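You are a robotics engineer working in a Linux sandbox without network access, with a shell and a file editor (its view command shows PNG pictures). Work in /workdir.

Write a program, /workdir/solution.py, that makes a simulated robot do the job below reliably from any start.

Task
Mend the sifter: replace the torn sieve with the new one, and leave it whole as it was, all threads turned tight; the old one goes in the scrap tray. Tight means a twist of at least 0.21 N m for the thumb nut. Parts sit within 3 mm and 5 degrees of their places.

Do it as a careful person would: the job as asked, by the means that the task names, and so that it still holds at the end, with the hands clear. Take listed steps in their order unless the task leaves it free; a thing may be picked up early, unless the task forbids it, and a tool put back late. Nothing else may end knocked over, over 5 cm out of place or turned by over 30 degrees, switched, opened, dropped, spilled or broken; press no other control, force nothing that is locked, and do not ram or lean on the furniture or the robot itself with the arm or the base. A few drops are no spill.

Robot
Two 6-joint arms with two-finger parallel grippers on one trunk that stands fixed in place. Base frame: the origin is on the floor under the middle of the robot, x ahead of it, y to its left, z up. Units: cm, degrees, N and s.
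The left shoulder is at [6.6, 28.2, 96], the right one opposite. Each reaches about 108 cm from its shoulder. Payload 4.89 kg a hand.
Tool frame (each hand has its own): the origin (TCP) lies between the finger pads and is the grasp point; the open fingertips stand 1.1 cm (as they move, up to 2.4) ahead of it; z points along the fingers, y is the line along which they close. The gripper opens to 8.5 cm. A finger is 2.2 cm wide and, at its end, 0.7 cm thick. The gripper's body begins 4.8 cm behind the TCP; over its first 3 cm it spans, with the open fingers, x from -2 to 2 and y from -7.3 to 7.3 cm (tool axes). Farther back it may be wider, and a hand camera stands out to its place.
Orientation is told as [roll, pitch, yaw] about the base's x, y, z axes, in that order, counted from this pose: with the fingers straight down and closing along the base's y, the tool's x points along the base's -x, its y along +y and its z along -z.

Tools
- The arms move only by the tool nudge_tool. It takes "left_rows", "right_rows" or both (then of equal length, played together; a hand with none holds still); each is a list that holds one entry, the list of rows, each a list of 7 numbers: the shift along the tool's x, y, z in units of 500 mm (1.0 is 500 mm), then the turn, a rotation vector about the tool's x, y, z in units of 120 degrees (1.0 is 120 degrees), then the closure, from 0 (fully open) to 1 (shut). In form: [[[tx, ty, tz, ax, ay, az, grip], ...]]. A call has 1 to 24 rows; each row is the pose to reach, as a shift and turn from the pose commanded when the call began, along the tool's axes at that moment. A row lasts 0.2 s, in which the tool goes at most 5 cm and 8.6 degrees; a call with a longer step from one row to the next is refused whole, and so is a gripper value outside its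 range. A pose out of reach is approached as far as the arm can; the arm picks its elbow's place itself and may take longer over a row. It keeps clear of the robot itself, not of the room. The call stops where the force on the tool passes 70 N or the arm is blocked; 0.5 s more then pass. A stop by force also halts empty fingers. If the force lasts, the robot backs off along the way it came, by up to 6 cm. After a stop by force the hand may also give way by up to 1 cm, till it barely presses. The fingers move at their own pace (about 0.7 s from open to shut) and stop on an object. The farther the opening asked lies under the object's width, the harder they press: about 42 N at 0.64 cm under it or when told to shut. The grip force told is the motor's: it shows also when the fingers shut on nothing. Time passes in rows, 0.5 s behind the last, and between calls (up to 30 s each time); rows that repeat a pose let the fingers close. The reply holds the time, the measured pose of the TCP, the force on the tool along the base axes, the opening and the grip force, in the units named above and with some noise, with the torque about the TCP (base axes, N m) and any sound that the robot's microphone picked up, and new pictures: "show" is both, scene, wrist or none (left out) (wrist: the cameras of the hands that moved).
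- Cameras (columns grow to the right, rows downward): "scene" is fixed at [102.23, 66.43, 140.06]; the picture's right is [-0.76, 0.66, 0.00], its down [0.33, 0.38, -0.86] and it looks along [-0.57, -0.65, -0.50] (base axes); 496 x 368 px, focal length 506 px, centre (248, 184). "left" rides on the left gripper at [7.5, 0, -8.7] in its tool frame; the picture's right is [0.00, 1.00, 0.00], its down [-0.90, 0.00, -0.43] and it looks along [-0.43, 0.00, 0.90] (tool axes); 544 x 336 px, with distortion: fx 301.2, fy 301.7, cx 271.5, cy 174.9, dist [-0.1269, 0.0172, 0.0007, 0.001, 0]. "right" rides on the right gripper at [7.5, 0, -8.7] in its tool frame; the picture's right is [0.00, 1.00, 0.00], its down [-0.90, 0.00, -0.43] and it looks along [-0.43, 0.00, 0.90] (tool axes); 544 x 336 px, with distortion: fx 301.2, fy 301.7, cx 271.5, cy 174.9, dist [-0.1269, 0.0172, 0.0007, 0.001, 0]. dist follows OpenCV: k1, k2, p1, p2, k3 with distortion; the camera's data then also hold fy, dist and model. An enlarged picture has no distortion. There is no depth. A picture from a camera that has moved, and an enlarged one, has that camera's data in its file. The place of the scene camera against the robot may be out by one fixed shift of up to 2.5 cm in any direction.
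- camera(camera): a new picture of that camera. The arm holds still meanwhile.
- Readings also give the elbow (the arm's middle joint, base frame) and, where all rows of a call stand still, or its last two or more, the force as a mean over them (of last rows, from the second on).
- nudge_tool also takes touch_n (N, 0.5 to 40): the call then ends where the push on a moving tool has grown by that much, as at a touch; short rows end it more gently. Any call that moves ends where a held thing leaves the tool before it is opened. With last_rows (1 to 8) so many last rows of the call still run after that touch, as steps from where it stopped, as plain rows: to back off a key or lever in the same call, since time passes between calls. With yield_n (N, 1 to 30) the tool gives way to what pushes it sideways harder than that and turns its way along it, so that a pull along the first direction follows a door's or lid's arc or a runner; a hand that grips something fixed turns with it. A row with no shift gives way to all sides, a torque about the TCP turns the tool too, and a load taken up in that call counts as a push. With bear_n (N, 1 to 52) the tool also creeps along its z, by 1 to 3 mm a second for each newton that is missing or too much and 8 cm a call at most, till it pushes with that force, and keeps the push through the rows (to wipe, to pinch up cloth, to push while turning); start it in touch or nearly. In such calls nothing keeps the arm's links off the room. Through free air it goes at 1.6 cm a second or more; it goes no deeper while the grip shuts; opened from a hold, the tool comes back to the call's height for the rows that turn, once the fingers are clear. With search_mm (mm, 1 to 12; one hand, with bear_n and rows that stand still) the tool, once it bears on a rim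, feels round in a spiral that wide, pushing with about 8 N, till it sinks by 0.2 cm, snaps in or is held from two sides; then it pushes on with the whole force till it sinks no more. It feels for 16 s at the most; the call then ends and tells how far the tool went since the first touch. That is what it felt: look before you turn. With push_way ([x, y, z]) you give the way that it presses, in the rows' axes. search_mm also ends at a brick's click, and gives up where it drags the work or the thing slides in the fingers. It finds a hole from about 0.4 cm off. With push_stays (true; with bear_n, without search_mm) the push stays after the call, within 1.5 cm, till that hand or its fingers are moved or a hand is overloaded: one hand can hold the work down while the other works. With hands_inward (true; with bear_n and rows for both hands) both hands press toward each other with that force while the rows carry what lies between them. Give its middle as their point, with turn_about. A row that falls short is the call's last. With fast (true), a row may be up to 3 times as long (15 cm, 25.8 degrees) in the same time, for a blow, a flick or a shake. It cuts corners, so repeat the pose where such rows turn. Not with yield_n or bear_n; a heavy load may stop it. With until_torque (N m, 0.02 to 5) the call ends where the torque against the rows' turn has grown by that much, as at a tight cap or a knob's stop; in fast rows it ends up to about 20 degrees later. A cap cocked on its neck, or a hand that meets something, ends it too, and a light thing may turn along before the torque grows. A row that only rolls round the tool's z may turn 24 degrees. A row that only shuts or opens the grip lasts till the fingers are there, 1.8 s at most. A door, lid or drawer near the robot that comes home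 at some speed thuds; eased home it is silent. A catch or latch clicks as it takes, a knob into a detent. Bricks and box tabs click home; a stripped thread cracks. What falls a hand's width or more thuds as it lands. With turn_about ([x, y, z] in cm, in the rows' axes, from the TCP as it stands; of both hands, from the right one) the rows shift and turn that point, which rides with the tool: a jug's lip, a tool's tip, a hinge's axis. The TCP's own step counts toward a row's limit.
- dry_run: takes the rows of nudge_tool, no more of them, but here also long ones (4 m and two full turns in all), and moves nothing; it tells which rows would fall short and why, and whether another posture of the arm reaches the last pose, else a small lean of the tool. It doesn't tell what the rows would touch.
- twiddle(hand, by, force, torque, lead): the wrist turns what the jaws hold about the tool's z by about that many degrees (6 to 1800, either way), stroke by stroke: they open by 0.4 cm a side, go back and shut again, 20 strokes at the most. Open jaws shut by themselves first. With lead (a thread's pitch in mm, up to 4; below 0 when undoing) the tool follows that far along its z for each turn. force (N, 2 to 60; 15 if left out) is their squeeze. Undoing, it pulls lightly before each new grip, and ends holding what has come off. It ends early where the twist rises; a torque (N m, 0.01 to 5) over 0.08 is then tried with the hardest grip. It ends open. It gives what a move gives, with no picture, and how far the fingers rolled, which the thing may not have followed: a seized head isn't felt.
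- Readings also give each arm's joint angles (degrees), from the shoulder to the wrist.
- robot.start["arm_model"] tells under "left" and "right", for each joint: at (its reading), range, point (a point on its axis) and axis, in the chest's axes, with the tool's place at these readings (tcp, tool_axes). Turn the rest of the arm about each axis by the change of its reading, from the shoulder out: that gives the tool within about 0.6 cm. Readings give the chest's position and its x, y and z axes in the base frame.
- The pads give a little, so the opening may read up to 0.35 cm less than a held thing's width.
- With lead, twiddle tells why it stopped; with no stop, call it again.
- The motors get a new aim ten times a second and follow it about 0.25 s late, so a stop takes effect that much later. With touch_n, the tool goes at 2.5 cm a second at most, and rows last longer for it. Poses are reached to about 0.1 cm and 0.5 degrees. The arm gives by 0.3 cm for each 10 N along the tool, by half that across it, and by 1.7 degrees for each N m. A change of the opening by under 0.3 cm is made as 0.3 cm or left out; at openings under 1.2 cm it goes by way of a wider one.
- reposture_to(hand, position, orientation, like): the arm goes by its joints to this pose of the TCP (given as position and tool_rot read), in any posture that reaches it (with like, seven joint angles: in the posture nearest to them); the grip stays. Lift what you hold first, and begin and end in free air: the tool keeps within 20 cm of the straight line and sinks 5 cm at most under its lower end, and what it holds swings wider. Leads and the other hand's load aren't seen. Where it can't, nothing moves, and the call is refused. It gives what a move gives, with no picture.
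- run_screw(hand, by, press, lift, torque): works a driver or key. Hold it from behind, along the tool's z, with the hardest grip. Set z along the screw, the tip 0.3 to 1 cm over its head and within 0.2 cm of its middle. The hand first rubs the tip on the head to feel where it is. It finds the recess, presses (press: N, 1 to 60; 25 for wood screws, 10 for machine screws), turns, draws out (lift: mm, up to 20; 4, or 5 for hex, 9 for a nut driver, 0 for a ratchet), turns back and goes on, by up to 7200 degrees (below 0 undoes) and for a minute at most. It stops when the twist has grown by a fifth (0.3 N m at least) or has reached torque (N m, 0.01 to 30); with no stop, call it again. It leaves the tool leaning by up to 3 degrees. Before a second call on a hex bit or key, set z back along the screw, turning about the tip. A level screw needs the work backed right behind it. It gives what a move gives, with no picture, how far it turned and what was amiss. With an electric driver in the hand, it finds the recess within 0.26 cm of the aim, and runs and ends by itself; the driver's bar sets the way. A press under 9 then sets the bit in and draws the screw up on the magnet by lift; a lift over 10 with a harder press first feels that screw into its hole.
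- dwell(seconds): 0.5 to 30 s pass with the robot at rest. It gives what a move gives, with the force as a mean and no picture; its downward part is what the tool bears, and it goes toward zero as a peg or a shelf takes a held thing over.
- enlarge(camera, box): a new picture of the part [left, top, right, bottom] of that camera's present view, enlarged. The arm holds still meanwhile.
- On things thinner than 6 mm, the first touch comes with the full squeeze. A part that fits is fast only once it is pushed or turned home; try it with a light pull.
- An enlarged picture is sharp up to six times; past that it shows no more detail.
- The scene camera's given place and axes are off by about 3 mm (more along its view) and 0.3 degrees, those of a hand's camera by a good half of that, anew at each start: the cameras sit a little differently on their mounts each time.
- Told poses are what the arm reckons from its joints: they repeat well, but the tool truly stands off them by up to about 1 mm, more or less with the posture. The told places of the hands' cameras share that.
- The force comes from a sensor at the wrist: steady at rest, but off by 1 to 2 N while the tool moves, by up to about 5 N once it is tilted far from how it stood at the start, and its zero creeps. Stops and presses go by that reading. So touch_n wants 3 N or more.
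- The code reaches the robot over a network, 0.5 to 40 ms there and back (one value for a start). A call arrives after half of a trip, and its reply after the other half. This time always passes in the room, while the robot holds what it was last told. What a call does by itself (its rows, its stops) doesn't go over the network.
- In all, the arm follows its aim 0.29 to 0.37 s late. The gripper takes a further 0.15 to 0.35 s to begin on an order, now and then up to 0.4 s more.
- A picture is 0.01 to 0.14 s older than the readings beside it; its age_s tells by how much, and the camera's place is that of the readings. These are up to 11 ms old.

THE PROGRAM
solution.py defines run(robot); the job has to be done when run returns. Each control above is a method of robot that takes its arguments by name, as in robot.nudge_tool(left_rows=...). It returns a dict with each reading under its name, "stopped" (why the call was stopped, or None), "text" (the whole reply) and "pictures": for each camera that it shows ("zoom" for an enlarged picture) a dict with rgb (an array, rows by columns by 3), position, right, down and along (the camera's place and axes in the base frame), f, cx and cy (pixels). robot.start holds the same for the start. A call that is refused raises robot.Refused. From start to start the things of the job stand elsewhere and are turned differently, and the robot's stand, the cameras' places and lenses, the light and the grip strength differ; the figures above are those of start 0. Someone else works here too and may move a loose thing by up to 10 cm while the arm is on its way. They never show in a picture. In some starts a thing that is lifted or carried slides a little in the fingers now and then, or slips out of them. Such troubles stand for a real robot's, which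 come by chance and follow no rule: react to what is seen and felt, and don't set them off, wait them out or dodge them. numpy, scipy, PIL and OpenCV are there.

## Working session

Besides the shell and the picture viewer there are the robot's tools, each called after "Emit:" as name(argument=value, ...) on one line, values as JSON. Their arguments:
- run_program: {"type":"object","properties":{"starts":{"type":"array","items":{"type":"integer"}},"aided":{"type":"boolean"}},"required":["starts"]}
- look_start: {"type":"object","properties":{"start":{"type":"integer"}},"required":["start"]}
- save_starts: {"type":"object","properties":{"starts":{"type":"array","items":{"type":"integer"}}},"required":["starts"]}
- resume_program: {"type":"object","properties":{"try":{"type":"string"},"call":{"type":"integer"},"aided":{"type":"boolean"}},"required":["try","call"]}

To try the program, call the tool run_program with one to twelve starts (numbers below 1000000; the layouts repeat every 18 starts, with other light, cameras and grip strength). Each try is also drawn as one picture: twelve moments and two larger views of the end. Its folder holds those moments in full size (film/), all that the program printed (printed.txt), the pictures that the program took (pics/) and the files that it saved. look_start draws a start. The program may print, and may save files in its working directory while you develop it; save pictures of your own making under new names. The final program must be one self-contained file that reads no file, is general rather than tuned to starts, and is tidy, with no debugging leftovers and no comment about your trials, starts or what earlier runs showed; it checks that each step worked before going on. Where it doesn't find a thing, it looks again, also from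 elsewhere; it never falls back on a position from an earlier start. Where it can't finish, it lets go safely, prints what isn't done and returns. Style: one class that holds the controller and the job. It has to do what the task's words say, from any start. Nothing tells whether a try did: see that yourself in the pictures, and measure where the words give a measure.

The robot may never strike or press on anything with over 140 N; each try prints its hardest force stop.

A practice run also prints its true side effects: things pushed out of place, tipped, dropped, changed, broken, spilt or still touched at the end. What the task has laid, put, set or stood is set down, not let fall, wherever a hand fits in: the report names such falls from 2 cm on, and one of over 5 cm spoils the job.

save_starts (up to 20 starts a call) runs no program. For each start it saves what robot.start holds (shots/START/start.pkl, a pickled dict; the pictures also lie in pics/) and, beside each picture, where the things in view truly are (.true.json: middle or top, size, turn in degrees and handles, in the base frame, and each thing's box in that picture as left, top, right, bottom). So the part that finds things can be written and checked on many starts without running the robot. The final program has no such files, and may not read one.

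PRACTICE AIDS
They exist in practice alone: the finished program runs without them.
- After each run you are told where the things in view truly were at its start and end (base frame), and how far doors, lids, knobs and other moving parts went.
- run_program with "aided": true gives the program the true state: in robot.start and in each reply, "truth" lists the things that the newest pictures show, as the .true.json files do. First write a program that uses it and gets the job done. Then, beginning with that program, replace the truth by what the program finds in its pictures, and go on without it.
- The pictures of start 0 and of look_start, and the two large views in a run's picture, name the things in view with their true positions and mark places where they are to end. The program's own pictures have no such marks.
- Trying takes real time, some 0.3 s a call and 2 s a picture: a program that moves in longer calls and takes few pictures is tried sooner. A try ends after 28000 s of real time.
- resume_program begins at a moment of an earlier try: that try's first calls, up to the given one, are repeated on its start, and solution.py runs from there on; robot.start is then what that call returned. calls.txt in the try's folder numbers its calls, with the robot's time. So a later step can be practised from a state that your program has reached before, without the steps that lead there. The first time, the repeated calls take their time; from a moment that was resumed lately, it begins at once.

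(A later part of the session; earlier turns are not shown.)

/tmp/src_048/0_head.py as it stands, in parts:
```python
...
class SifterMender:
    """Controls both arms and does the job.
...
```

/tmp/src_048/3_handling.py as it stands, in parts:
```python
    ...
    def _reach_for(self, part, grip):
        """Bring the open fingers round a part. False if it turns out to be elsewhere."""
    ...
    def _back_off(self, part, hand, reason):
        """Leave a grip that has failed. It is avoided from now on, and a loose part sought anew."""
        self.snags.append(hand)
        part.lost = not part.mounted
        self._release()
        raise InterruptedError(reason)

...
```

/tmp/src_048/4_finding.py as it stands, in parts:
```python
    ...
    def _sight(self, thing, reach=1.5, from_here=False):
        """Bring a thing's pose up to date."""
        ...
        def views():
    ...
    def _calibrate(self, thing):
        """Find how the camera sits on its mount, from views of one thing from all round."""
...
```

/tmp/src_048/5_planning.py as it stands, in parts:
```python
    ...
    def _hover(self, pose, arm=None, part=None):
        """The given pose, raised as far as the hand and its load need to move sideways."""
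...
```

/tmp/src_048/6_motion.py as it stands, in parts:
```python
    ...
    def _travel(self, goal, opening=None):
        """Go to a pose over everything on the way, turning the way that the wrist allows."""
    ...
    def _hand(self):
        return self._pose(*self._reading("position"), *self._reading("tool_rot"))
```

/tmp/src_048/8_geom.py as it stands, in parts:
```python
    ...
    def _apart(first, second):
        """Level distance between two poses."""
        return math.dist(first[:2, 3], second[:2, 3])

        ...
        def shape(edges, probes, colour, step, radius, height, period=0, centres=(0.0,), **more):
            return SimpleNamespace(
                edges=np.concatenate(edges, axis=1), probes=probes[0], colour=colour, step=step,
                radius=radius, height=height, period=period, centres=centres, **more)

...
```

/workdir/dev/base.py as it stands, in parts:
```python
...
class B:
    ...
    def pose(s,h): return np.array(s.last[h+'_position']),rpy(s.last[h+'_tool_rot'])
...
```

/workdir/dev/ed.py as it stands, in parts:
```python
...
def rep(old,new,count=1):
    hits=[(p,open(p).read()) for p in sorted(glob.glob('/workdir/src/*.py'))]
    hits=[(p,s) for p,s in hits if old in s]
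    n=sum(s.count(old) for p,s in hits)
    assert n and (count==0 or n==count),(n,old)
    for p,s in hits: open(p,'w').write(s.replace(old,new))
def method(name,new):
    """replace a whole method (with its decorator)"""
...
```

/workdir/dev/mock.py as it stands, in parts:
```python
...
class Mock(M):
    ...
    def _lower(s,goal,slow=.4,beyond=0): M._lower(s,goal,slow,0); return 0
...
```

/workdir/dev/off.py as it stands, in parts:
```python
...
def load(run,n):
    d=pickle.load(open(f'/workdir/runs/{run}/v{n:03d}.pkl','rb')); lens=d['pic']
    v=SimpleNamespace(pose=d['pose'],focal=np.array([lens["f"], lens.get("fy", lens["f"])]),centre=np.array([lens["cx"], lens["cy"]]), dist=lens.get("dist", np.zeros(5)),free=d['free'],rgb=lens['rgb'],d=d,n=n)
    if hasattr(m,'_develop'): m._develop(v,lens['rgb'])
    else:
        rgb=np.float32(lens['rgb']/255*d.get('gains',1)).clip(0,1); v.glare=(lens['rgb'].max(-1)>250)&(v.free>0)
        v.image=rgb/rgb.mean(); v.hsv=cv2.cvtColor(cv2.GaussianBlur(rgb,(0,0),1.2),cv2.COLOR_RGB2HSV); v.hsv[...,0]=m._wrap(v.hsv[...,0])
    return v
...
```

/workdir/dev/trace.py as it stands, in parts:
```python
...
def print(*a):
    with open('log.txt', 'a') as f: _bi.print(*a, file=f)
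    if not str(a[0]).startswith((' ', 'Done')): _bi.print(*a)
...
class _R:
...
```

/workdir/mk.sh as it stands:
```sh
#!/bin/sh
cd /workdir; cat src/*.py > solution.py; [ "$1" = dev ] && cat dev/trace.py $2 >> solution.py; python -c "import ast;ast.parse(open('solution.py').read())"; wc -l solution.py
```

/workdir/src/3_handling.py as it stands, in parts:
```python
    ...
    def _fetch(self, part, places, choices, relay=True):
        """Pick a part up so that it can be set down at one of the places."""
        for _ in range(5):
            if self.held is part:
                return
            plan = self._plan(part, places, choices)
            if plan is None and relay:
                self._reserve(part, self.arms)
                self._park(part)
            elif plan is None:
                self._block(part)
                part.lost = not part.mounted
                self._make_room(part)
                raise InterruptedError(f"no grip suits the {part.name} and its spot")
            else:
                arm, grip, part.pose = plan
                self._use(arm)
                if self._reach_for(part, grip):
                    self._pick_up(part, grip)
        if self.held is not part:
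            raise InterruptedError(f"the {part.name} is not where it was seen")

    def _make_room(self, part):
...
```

View /workdir/pics/a1.png

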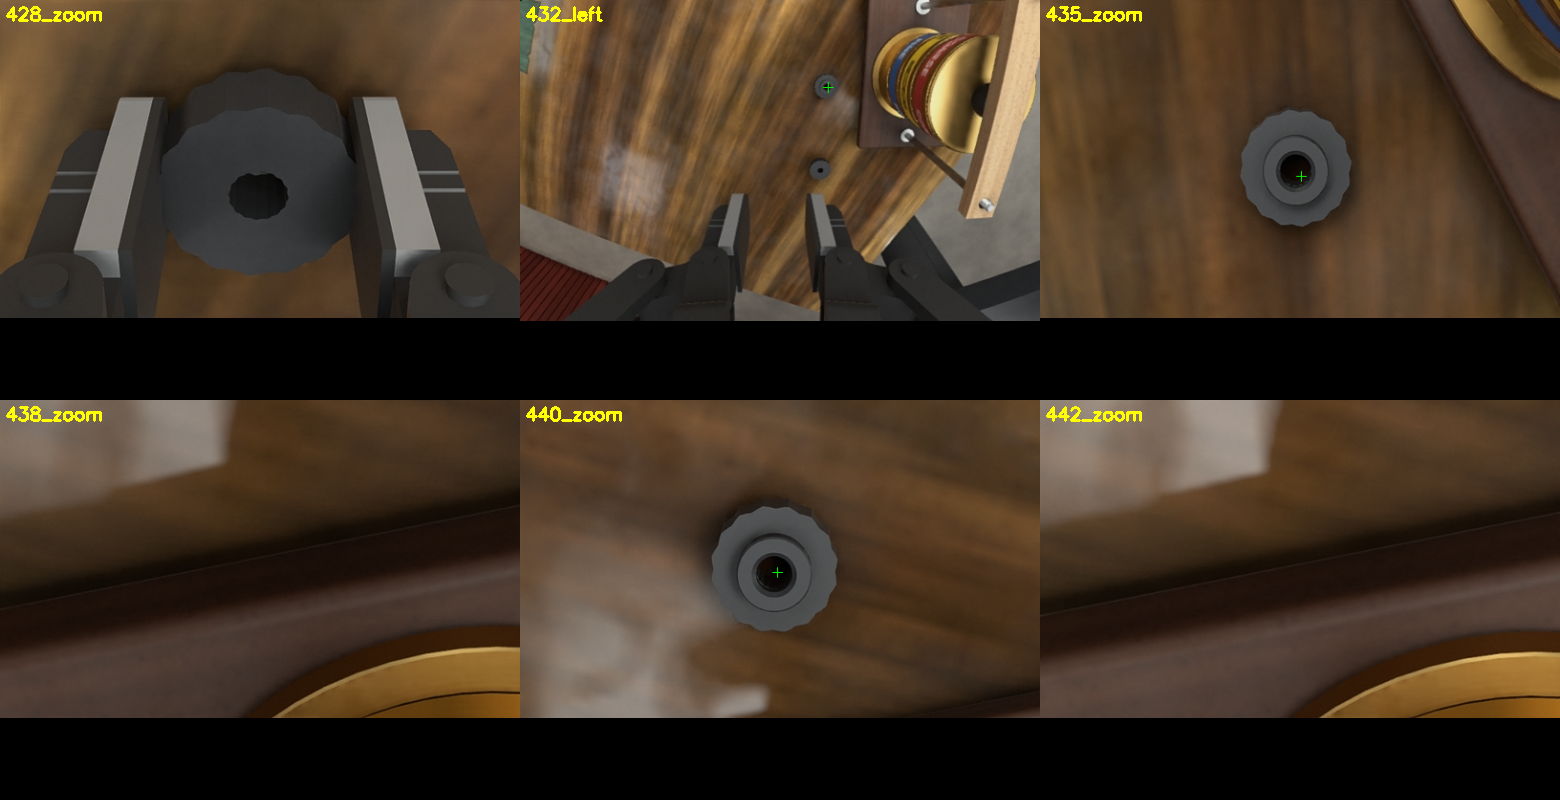

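```bash
cd /workdir; cat dev/ed.py; python - <<'E'
import sys; sys.path.insert(0,'dev')
from ed import *
method('_reach_for','''    def _reach_for(self, part, grip):
        """Bring the open fingers round a part. False if it turns out to be elsewhere."""
        def differ(first, second):
            return self._apart(first, second) > 1.0 or norm((first - second)[:3, :3]) > 0.3

        if self.arm.correction is None:
            self._calibrate(part)
        aim = part.pose @ grip
        self._travel(self._hover(aim), part.shape.opening + (part.pose[2, 2] < 0.95))
        self._sight(part, from_here=True)
        goal = part.pose @ grip
        if differ(aim, goal):
            return False
        if differ(self._hand(), goal):
            self._travel(self._hover(goal))
        if self._lower(goal) > 0.25:
            self._back_off(part, goal, f"the fingers do not get round the {part.name}")
        return True
''')
E
diff -r /tmp/src_048 src; cat dev/mkx.sh dev/x.py dev/x_nest.py; cat dev/mock.py | head -60
```

```text
import glob
def rep(old,new,count=1):
    hits=[(p,open(p).read()) for p in sorted(glob.glob('/workdir/src/*.py'))]
    hits=[(p,s) for p,s in hits if old in s]
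    n=sum(s.count(old) for p,s in hits)
    assert n and (count==0 or n==count),(n,old)
    for p,s in hits: open(p,'w').write(s.replace(old,new))
def method(name,new):
    """replace a whole method (with its decorator)"""
    import re
    for p in sorted(glob.glob('/workdir/src/*.py')):
        s=open(p).read()
        m=re.search(r'(    @staticmethod\n)?    def '+name+r'\(.*?(?=\n    @staticmethod\n|\n    def |\n\ndef |\Z)',s,re.S)
        if m:
            tail=s[m.end():]
            new=new.strip('\n')
            body=(new+'\n'+('\n' if not tail else '')) if new else ''
            open(p,'w').write(s[:m.start()]+body+(tail if new else tail[1:])); return
    raise KeyError(name)
diff -r /tmp/src_048/3_handling.py src/3_handling.py
66a67,69
>         def differ(first, second):
>             return self._apart(first, second) > 1.0 or norm((first - second)[:3, :3]) > 0.3
> 
69c72,73
<         self._travel(self._hover(part.pose @ grip), part.shape.opening + (part.pose[2, 2] < 0.95))
---
>         aim = part.pose @ grip
>         self._travel(self._hover(aim), part.shape.opening + (part.pose[2, 2] < 0.95))
71,72c75,76
<         hand, goal = self._hand(), part.pose @ grip
<         if self._apart(hand, goal) > 1.0 or norm((hand - goal)[:3, :3]) > 0.3:
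---
>         goal = part.pose @ grip
>         if differ(aim, goal):
73a78,79
>         if differ(self._hand(), goal):
>             self._travel(self._hover(goal))
#!/bin/sh
# mkx.sh run ck "plan"
cd /workdir; cat > dev/x.py <<EOT

def run(robot):
    m = _restore(robot, '/workdir/runs/$1/ck$2.pkl'); done = []
    def drop(k, part, dx, dy, dz):
        nut = 'nut' in part.name
        if nut and part.shape is not part.lies[0]:
            m._tip_over(part); raise InterruptedError('turned')
        place = m.stand @ part.seat
        if nut: w = m._plan_turning(part); place = m._with_yaw(place, w.high)
        m._fetch(part, [place], [(w.arm, w.grip)] if nut else m._choices(part, 8))
        goal = m._pose(*(m.stand[:3, :3] @ (dx, dy, dz))) @ place @ m.grip
        m._travel(m._hover(goal)); m._follow([goal])
        print('  DROP', k, part.name, dx, dy, dz); done.append(k)
        m._set_opening(m._reading('grip_width') + 0.8)
    try:
        k = 0
        for part, offsets in $3:
            for o in offsets:
                k += 1
                m._attempt('drop', lambda: k in done or drop(k, part, *o))
            m._attempt('mount', m._screw_on if 'nut' in part.name else m._mount, part)
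    except Exception: print(_tb.format_exc()[-300:])
    _pk.dump(_TR, open('trace.pkl', 'wb'))
EOT
./mk.sh dev dev/x.py

def run(robot):
    m = _restore(robot, '/workdir/runs/025_start2024/ck337.pkl'); done = []
    def drop(k, part, dx, dy, dz):
        nut = 'nut' in part.name
        if nut and part.shape is not part.lies[0]:
            m._tip_over(part); raise InterruptedError('turned')
        place = m.stand @ part.seat
        if nut: w = m._plan_turning(part); place = m._with_yaw(place, w.high)
        m._fetch(part, [place], [(w.arm, w.grip)] if nut else m._choices(part, 8))
        goal = m._pose(*(m.stand[:3, :3] @ (dx, dy, dz))) @ place @ m.grip
        m._travel(m._hover(goal)); m._follow([goal])
        print('  DROP', k, part.name, dx, dy, dz); done.append(k)
        m._set_opening(m._reading('grip_width') + 0.8)
    try:
        k = 0
        for part, offsets in ((m.nuts[0], [(0.3, 0, 2), (1.5, 0, 2), (4, 2.5, 2), (0, 2, 2), (8, 4, 2), (-1.5, 1, 2)]),):
            for o in offsets:
                k += 1
                m._attempt('drop', lambda: k in done or drop(k, part, *o))
            m._attempt('mount', m._screw_on if 'nut' in part.name else m._mount, part)
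    except Exception: print(_tb.format_exc()[-300:])
    _pk.dump(_TR, open('trace.pkl', 'wb'))

def run(robot):
    m = _restore(robot, '/workdir/runs/016_start125/ck401.pkl')
    try:
        part = m.new
        def info(tag):
            tr = [x for x in _TR['truth'][-1][2] if x['name'] in ('new sieve', 'blue sieve')]
            print('  X', tag, 'view', _N[0] - 1, [(x['centre'], x['yaw'], x['tilt'], x['foot_top_z']) for x in tr])
        for dx, dy, tw in ((0, 0, 0), (0, 0, 1), (0, .1, 0), (0, .1, 1), (0, .4, 0), (0, .4, 1), (.3, 0, 0), (.3, 0, 1), (0, -.4, 0), (0, -.4, 1), (0, -.1, 0), (0, -.1, 1)):
            m._fetch(part, [m.stand @ part.seat], m._choices(part))
            m._travel(m._hover(m.stand @ part.seat @ m.grip))
            m._sight(m.lower)
            place = m._at_height(m.lower.pose, part.seat[2, 3])
            m._set_down(place @ m._pose(dx, dy), 0.7)
            if tw:
                g = m.grip
                m._play([inv(g) @ m._pose(yaw=a) @ g for a in (0, 0, 0, 0, 2, 4, 2, 0, -2, -4, -2, 0, 2, 4, 2, 0, 0, 0)], bear_n=6)
                print('  X   twisted', _st(m))
            m._release(); part.mounted = True
            seen = m._observe(part.shape, place)
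            v = m._picture(m._apply(place, m._hull(part.shape, 1.0)))
            p, q = m._fit(v, part.shape, place, (0.4, 0.4, 0.5, 3, 3, 0))
            info((dx, dy, tw)); print('  X      fit', _f(m, inv(place) @ p), '%.2f' % q, seen is not None and _f(m, inv(place) @ seen))
            part.pose = m._resting(p) if q > .6 else place
    except Exception: print(_tb.format_exc())
    _pk.dump(_TR, open('trace.pkl', 'wb'))
import sys,math,time,traceback
from off import *
from kin import truth
from scipy.spatial.transform import Rotation as Rot
from numpy.linalg import inv,norm
T=ns['TOOL_AXES']
class Robot:
    class Refused(Exception): pass
    def __init__(s,i):
        s.start=pickle.load(open(f'shots/{i}/start.pkl','rb')); s.st=dict(s.start); s.t=0; s.calls=0; s.warn=[]; s.trace=[]
        s.H={h:M._pose(*s.st[h+'_position'],*s.st[h+'_tool_rot']) for h in ('left','right')}
    def nudge_tool(s,**k):
        h='left' if 'left_rows' in k else 'right'; rows=k[h+'_rows'][0]; assert 1<=len(rows)<=24
        H0=s.H[h]; prev=np.zeros(7); arm=[a for a in s.m.arms if a.name==h][0]; s.calls+=1; s.t+=.5
        for r in rows:
            r=np.array(r); L=np.eye(4); L[:3,3]=r[:3]*50; L[:3,:3]=Rot.from_rotvec(r[3:6]*120,degrees=True).as_matrix()
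            H=H0@T@L@T; d=norm((r-prev)[:3])*50; a=norm((r-prev)[3:6])*120
            pure=norm(r[[0,1,3,4]])<1e-6
            assert d<=5 and a<=(24 if pure else 8.6),(d,a,r); assert 0<=r[6]<=1
            p=M._posture(arm,H); p0=M._posture(arm,s.H[h])
            if p.spare<0.05 or abs(p.twist)>174 or abs(p.twist-p0.twist)>90: s.warn.append((h,np.round(M._values(H)).tolist(),round(p.spare,2),round(p.twist)))
            s.t+=max(.2,d/2.5 if 'touch_n' in k else 0); prev=r; s.H[h]=H; s.trace.append((h,H))
        v=M._values(H); s.st=dict(s.st); s.st.update({h+'_position':v[:3].round(2).tolist(),h+'_tool_rot':v[3:].round(1).tolist(),h+'_grip_width':8.5*(1-r[6]),'stopped':None,h+'_mean force':[0,0,0]})
        return s.st
class Mock(M):
    def _picture(s,points=None,hide_held=True):
        s.npic+=1; h=s._hand(); v=s._camera(s.arm.lens,h@s.arm.mount,h,hide_held); return v
    def _detect(s,view,shape,near,reach):
        D=s.D
        if reach<30:
            px,n,sh=s._outline(view,shape,near); al=(shape.edges[2]==0).all(1)
            if sh[al].mean()<.6: print('   poorly seen',[k for k,v in s.shapes.items() if v is shape],round(sh[al].mean(),2))
            return [(near,1)]
        name={id(s.shapes['nut']):'thumb nut',id(s.shapes['sieve']):'new sieve',id(s.shapes['tray']):'scrap tray'}[id(shape)]
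        out=[(s._pose(*c[:2],near[2,3],yaw=y),1) for c,y in D[name]]
        out=[o for o in out if s._outline(view,shape,o[0])[2].mean()>.6 and np.abs(o[0]-near)[:2,3].max()<reach]
        s.seen[name]=s.seen.get(name,0)+len(out); return out
    def _map_table(s,views):
        c=s._cells()[...,:2]-s.D['scrap tray'][0][0][:2]; k=c-(-62,32.5)
        s.table_room=np.min([k@(.707,.707),k@(.707,-.707),norm(c-(2.6,64.5),axis=-1)-8,norm(c-(2.6,84),axis=-1)-8,norm(c-(14,22),axis=-1)-8],axis=0).astype(np.float32)
    def _gauge(s): s.npic+=1
    def _grips(s,p): return True
    def _is_caught(s,u):
        n=min(s.nuts,key=lambda n:s._apart(n.pose,s._hand()) if n.pose is not None else 1e9)
        return s.held is not None or n.pose[2,3]<96.7+6.2*.125
    def _lower(s,goal,slow=.4,beyond=0): M._lower(s,goal,slow,0); return 0
    def _turn(s,nut,grip,angle,rate=23,lead=.125,**o):
        stop=False
        if o:
            left=max(3,(nut.pose[2,3]-96.7)/.125*360)
            if left<-angle: angle=-left; stop=True
        M._turn(s,nut,grip,angle,rate,lead); return stop
    def _release(s):
        if s.held: s.log.append(f"{s.held.name.split()[0]}:{s.arm.name[0]}{round(math.degrees(math.acos(min(1,s.grip[2,2]))))}")
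        M._release(s)
if __name__=='__main__':
  ims=[]
  for i in [int(a) for a in sys.argv[1:]] or range(18):
    r=Robot(i); m=Mock(r); r.m=m; m.D=truth(i); m.npic=0; m.log=[]; m.seen={}
    ns['print']=lambda *a: a[0]=='Done:' or 'bears' in a[0] or print('  ',*a)
```

```bash
cd /workdir; python - <<'E'
import glob,os,re
n=0;runs=0
for d in sorted(glob.glob('runs/0[234][0-9]_*')):
    try: L=open(d+'/log.txt').read().split('\n')
    except: continue
    if any('DROP' in l for l in L) or not any('Done: find' in l for l in L): continue
    runs+=1
    for i,l in enumerate(L):
        if 'slipped' in l:
            prev=[x for x in L[:i] if re.search(r' c\d+ (lift|close_on|lower|set_down|is_caught|turn|detect)\(|GAUGE',x)][-1]
            f=[x for x in L[i:] if 'FOUND' in x]
            n+=1; print(os.path.basename(d)[:3],os.path.basename(d)[9:],l.split('to ')[1].split(':')[0][:22].ljust(22),'|',' '.join(prev.split()[1:3])[:18].ljust(18),'|',re.sub(r' views.*','',f[0][8:])[:75] if f else '')
print(n,runs)
E
```

```text
020 1084 put on the new sieve   | c249 close_on(new  | 
020 1085 put on the lid         | c336 detect(view80 | 
020 1085 put on the lid         | c380 detect(view97 | 
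020 1085 put on the lid         | c420 detect(view11 | 
020 1085 put on the lid         | c460 detect(view12 | 
020 1085 put on the lid         | c500 detect(view14 | 
020 1085 put on the lid         | c540 detect(view15 | 
020 1085 put on the lid         | c584 detect(view17 | 
020 1085 put on the lid         | c624 detect(view18 | 
020 1085 put on the lid         | c668 detect(view20 | 
020 1085 put on the lid         | c712 detect(view22 | 
033 3002 put on the new sieve   | c280 lift()        | new sieve sieve <64.56 25.74 79.90|0.0 0.0 0.0>
033 3002 put on the new sieve   | GAUGE new          | new sieve sieve <63.95 17.01 79.90|0.0 0.0 0.0>
033 3009 screw the second nut t | GAUGE second       | second nut upturned nut <77.55 27.77 77.60|0.0 0.0 -0.1>
033 3010 take off the clamp bar | c172 lift()        | clamp bar bar <53.59 26.11 79.48|19.5 1.6 64.2>
036 3010 put on the clamp bar   | GAUGE clamp        | clamp bar bar <74.06 33.09 77.40|0.0 0.0 -60.3>
036 3014 put on the lid         | GAUGE lid          | lid lid <51.00 37.28 79.00|0.0 0.0 0.0>
036 3018 put on the upper sieve | GAUGE upper        | upper sieve sieve <78.85 43.22 79.90|0.0 0.0 0.0>
036 3019 put on the new sieve   | GAUGE new          | new sieve sieve <54.32 25.44 79.90|0.0 0.0 0.0>
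036 3019 put on the lid         | GAUGE lid          | lid lid <85.98 35.66 79.00|0.0 0.0 0.0>
037 3020 put on the lid         | GAUGE lid          | lid lid <71.92 40.07 79.00|0.0 0.0 0.0>
037 3024 put on the new sieve   | GAUGE new          | new sieve sieve <36.57 32.44 79.90|0.0 0.0 0.0>
037 3028 screw the first nut ti | GAUGE first        | first nut nut <57.54 27.88 77.60|0.0 0.0 0.0>
037 3032 unscrew the second nut | GAUGE second       | second nut nut <69.98 32.08 77.60|0.0 0.0 0.1>
037 3032 put on the lid         | GAUGE lid          | lid lid <50.95 36.82 79.00|0.0 0.0 0.0>
037 3032 put on the lid         | c336 lift()        | lid lid <53.61 31.79 79.00|0.0 0.0 0.0>
046 5067 put on the lid         | c338 lift()        | lid lid <71.04 5.14 79.00|0.0 0.0 -0.0>
046 5114 put on the lid         | GAUGE lid          | lid lid <90.07 34.09 79.00|0.0 0.0 0.0>
048 3033 put on the upper sieve | GAUGE upper        | upper sieve sieve <79.80 54.95 79.90|0.0 0.0 0.0>
048 3033 put on the lid         | GAUGE lid          | lid lid <68.31 2.98 78.93|1.3 -0.1 -0.0>
048 3035 unscrew the second nut | c173 is_caught(-0. | second nut nut on edge <85.52 -2.74 100.08|7.6 -29.7 64.1>
048 3035 unscrew the second nut | GAUGE second       | second nut upturned nut <60.12 11.03 77.60|0.0 0.0 0.0>
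048 3035 unscrew the second nut | GAUGE second       | second nut upturned nut <60.98 8.96 77.60|0.0 0.0 0.2>
048 3035 screw the second nut t | GAUGE second       | second nut nut on edge <80.87 3.03 78.86|14.8 11.8 47.1>
048 3036 put on the new sieve   | GAUGE new          | new sieve sieve <59.72 39.39 79.90|0.0 0.0 0.0>
048 3036 screw the first nut ti | GAUGE first        | first nut nut <57.53 17.21 77.60|0.0 0.0 0.0>
048 3038 unscrew the first nut  | GAUGE first        | first nut nut <59.92 7.13 77.60|0.0 0.0 0.0>
048 3040 take off the lid       | GAUGE lid          | lid lid <64.94 3.55 93.92|16.8 2.7 -17.4>
38 68
```

```bash
cd /workdir; python - <<'E'
import sys; sys.path.insert(0,'dev')
from ed import *
rep('''        if self.held is not part:
            raise InterruptedError(f"the {part.name} is not where it was seen")''','''        if self.held is not part:
            part.lost = not part.mounted
            raise InterruptedError(f"the {part.name} is not where it was seen")''')
E
python -c "
import json;print(json.load(open('/workdir/runs/050_start7018/pics/000_scene.json'))['position'])"
cat > dev/stress.py <<'E'

# ======== dev only: practise the recovery by letting parts go on the way ========
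class _S(_R):
    budget = None; drops = 0
    def __getattr__(s, n):
        call = _R.__getattr__(s, n)
        if n != 'nudge_tool': return call
        def c(**k):
            m = s.m
            if m.held and s.budget is not None:
                rows = k[[x for x in k if x.endswith('_rows')][0]][0]; prev = np.zeros(3)
                for i, r in enumerate(rows):
                    s.budget -= norm(np.array(r[:3]) - prev) * 50; prev = np.array(r[:3])
                    if s.budget < 0:
                        for q in rows[i:]: q[6] = max(0, 1 - (m.held.shape.width + 1.0) / 8.5)
                        print('  DROP', m.held.name, 'c%d' % s.calls); s.budget = None; s.drops += 1; break
            return call(**k)
        return c
_ot = SifterMender._take
def _take(m, part, grip):
    r = m.robot; _ot(m, part, grip)
    p = (0.55 if 'nut' in part.name else 0.2) * r.on * (r.drops < 6)
    r.budget = 1.0 + r.rng.exponential(10) if r.rng.random() < p else None
SifterMender._take = _take
def run(robot):
    r = _S(robot); m = r.m = SifterMender(r); where = robot.start['pictures']['scene']['position']
    r.rng = np.random.default_rng(int(robot.start['pictures']['scene']['rgb'].sum()))
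    r.on = norm(np.array(where) - CALM) > 0.02
    try: m.run()
    except Exception: print(_tb.format_exc())
    _TR.update(room=m.table_room); _pk.dump(_TR, open('trace.pkl', 'wb'))
E
echo "CALM = $(python -c "
import json;print(json.load(open('/workdir/runs/050_start7018/pics/000_scene.json'))['position'])")" >> dev/stress.py; ./mk.sh dev dev/stress.py
```

```text
[7.5, -66.44, 114.83]
1520 solution.py
```

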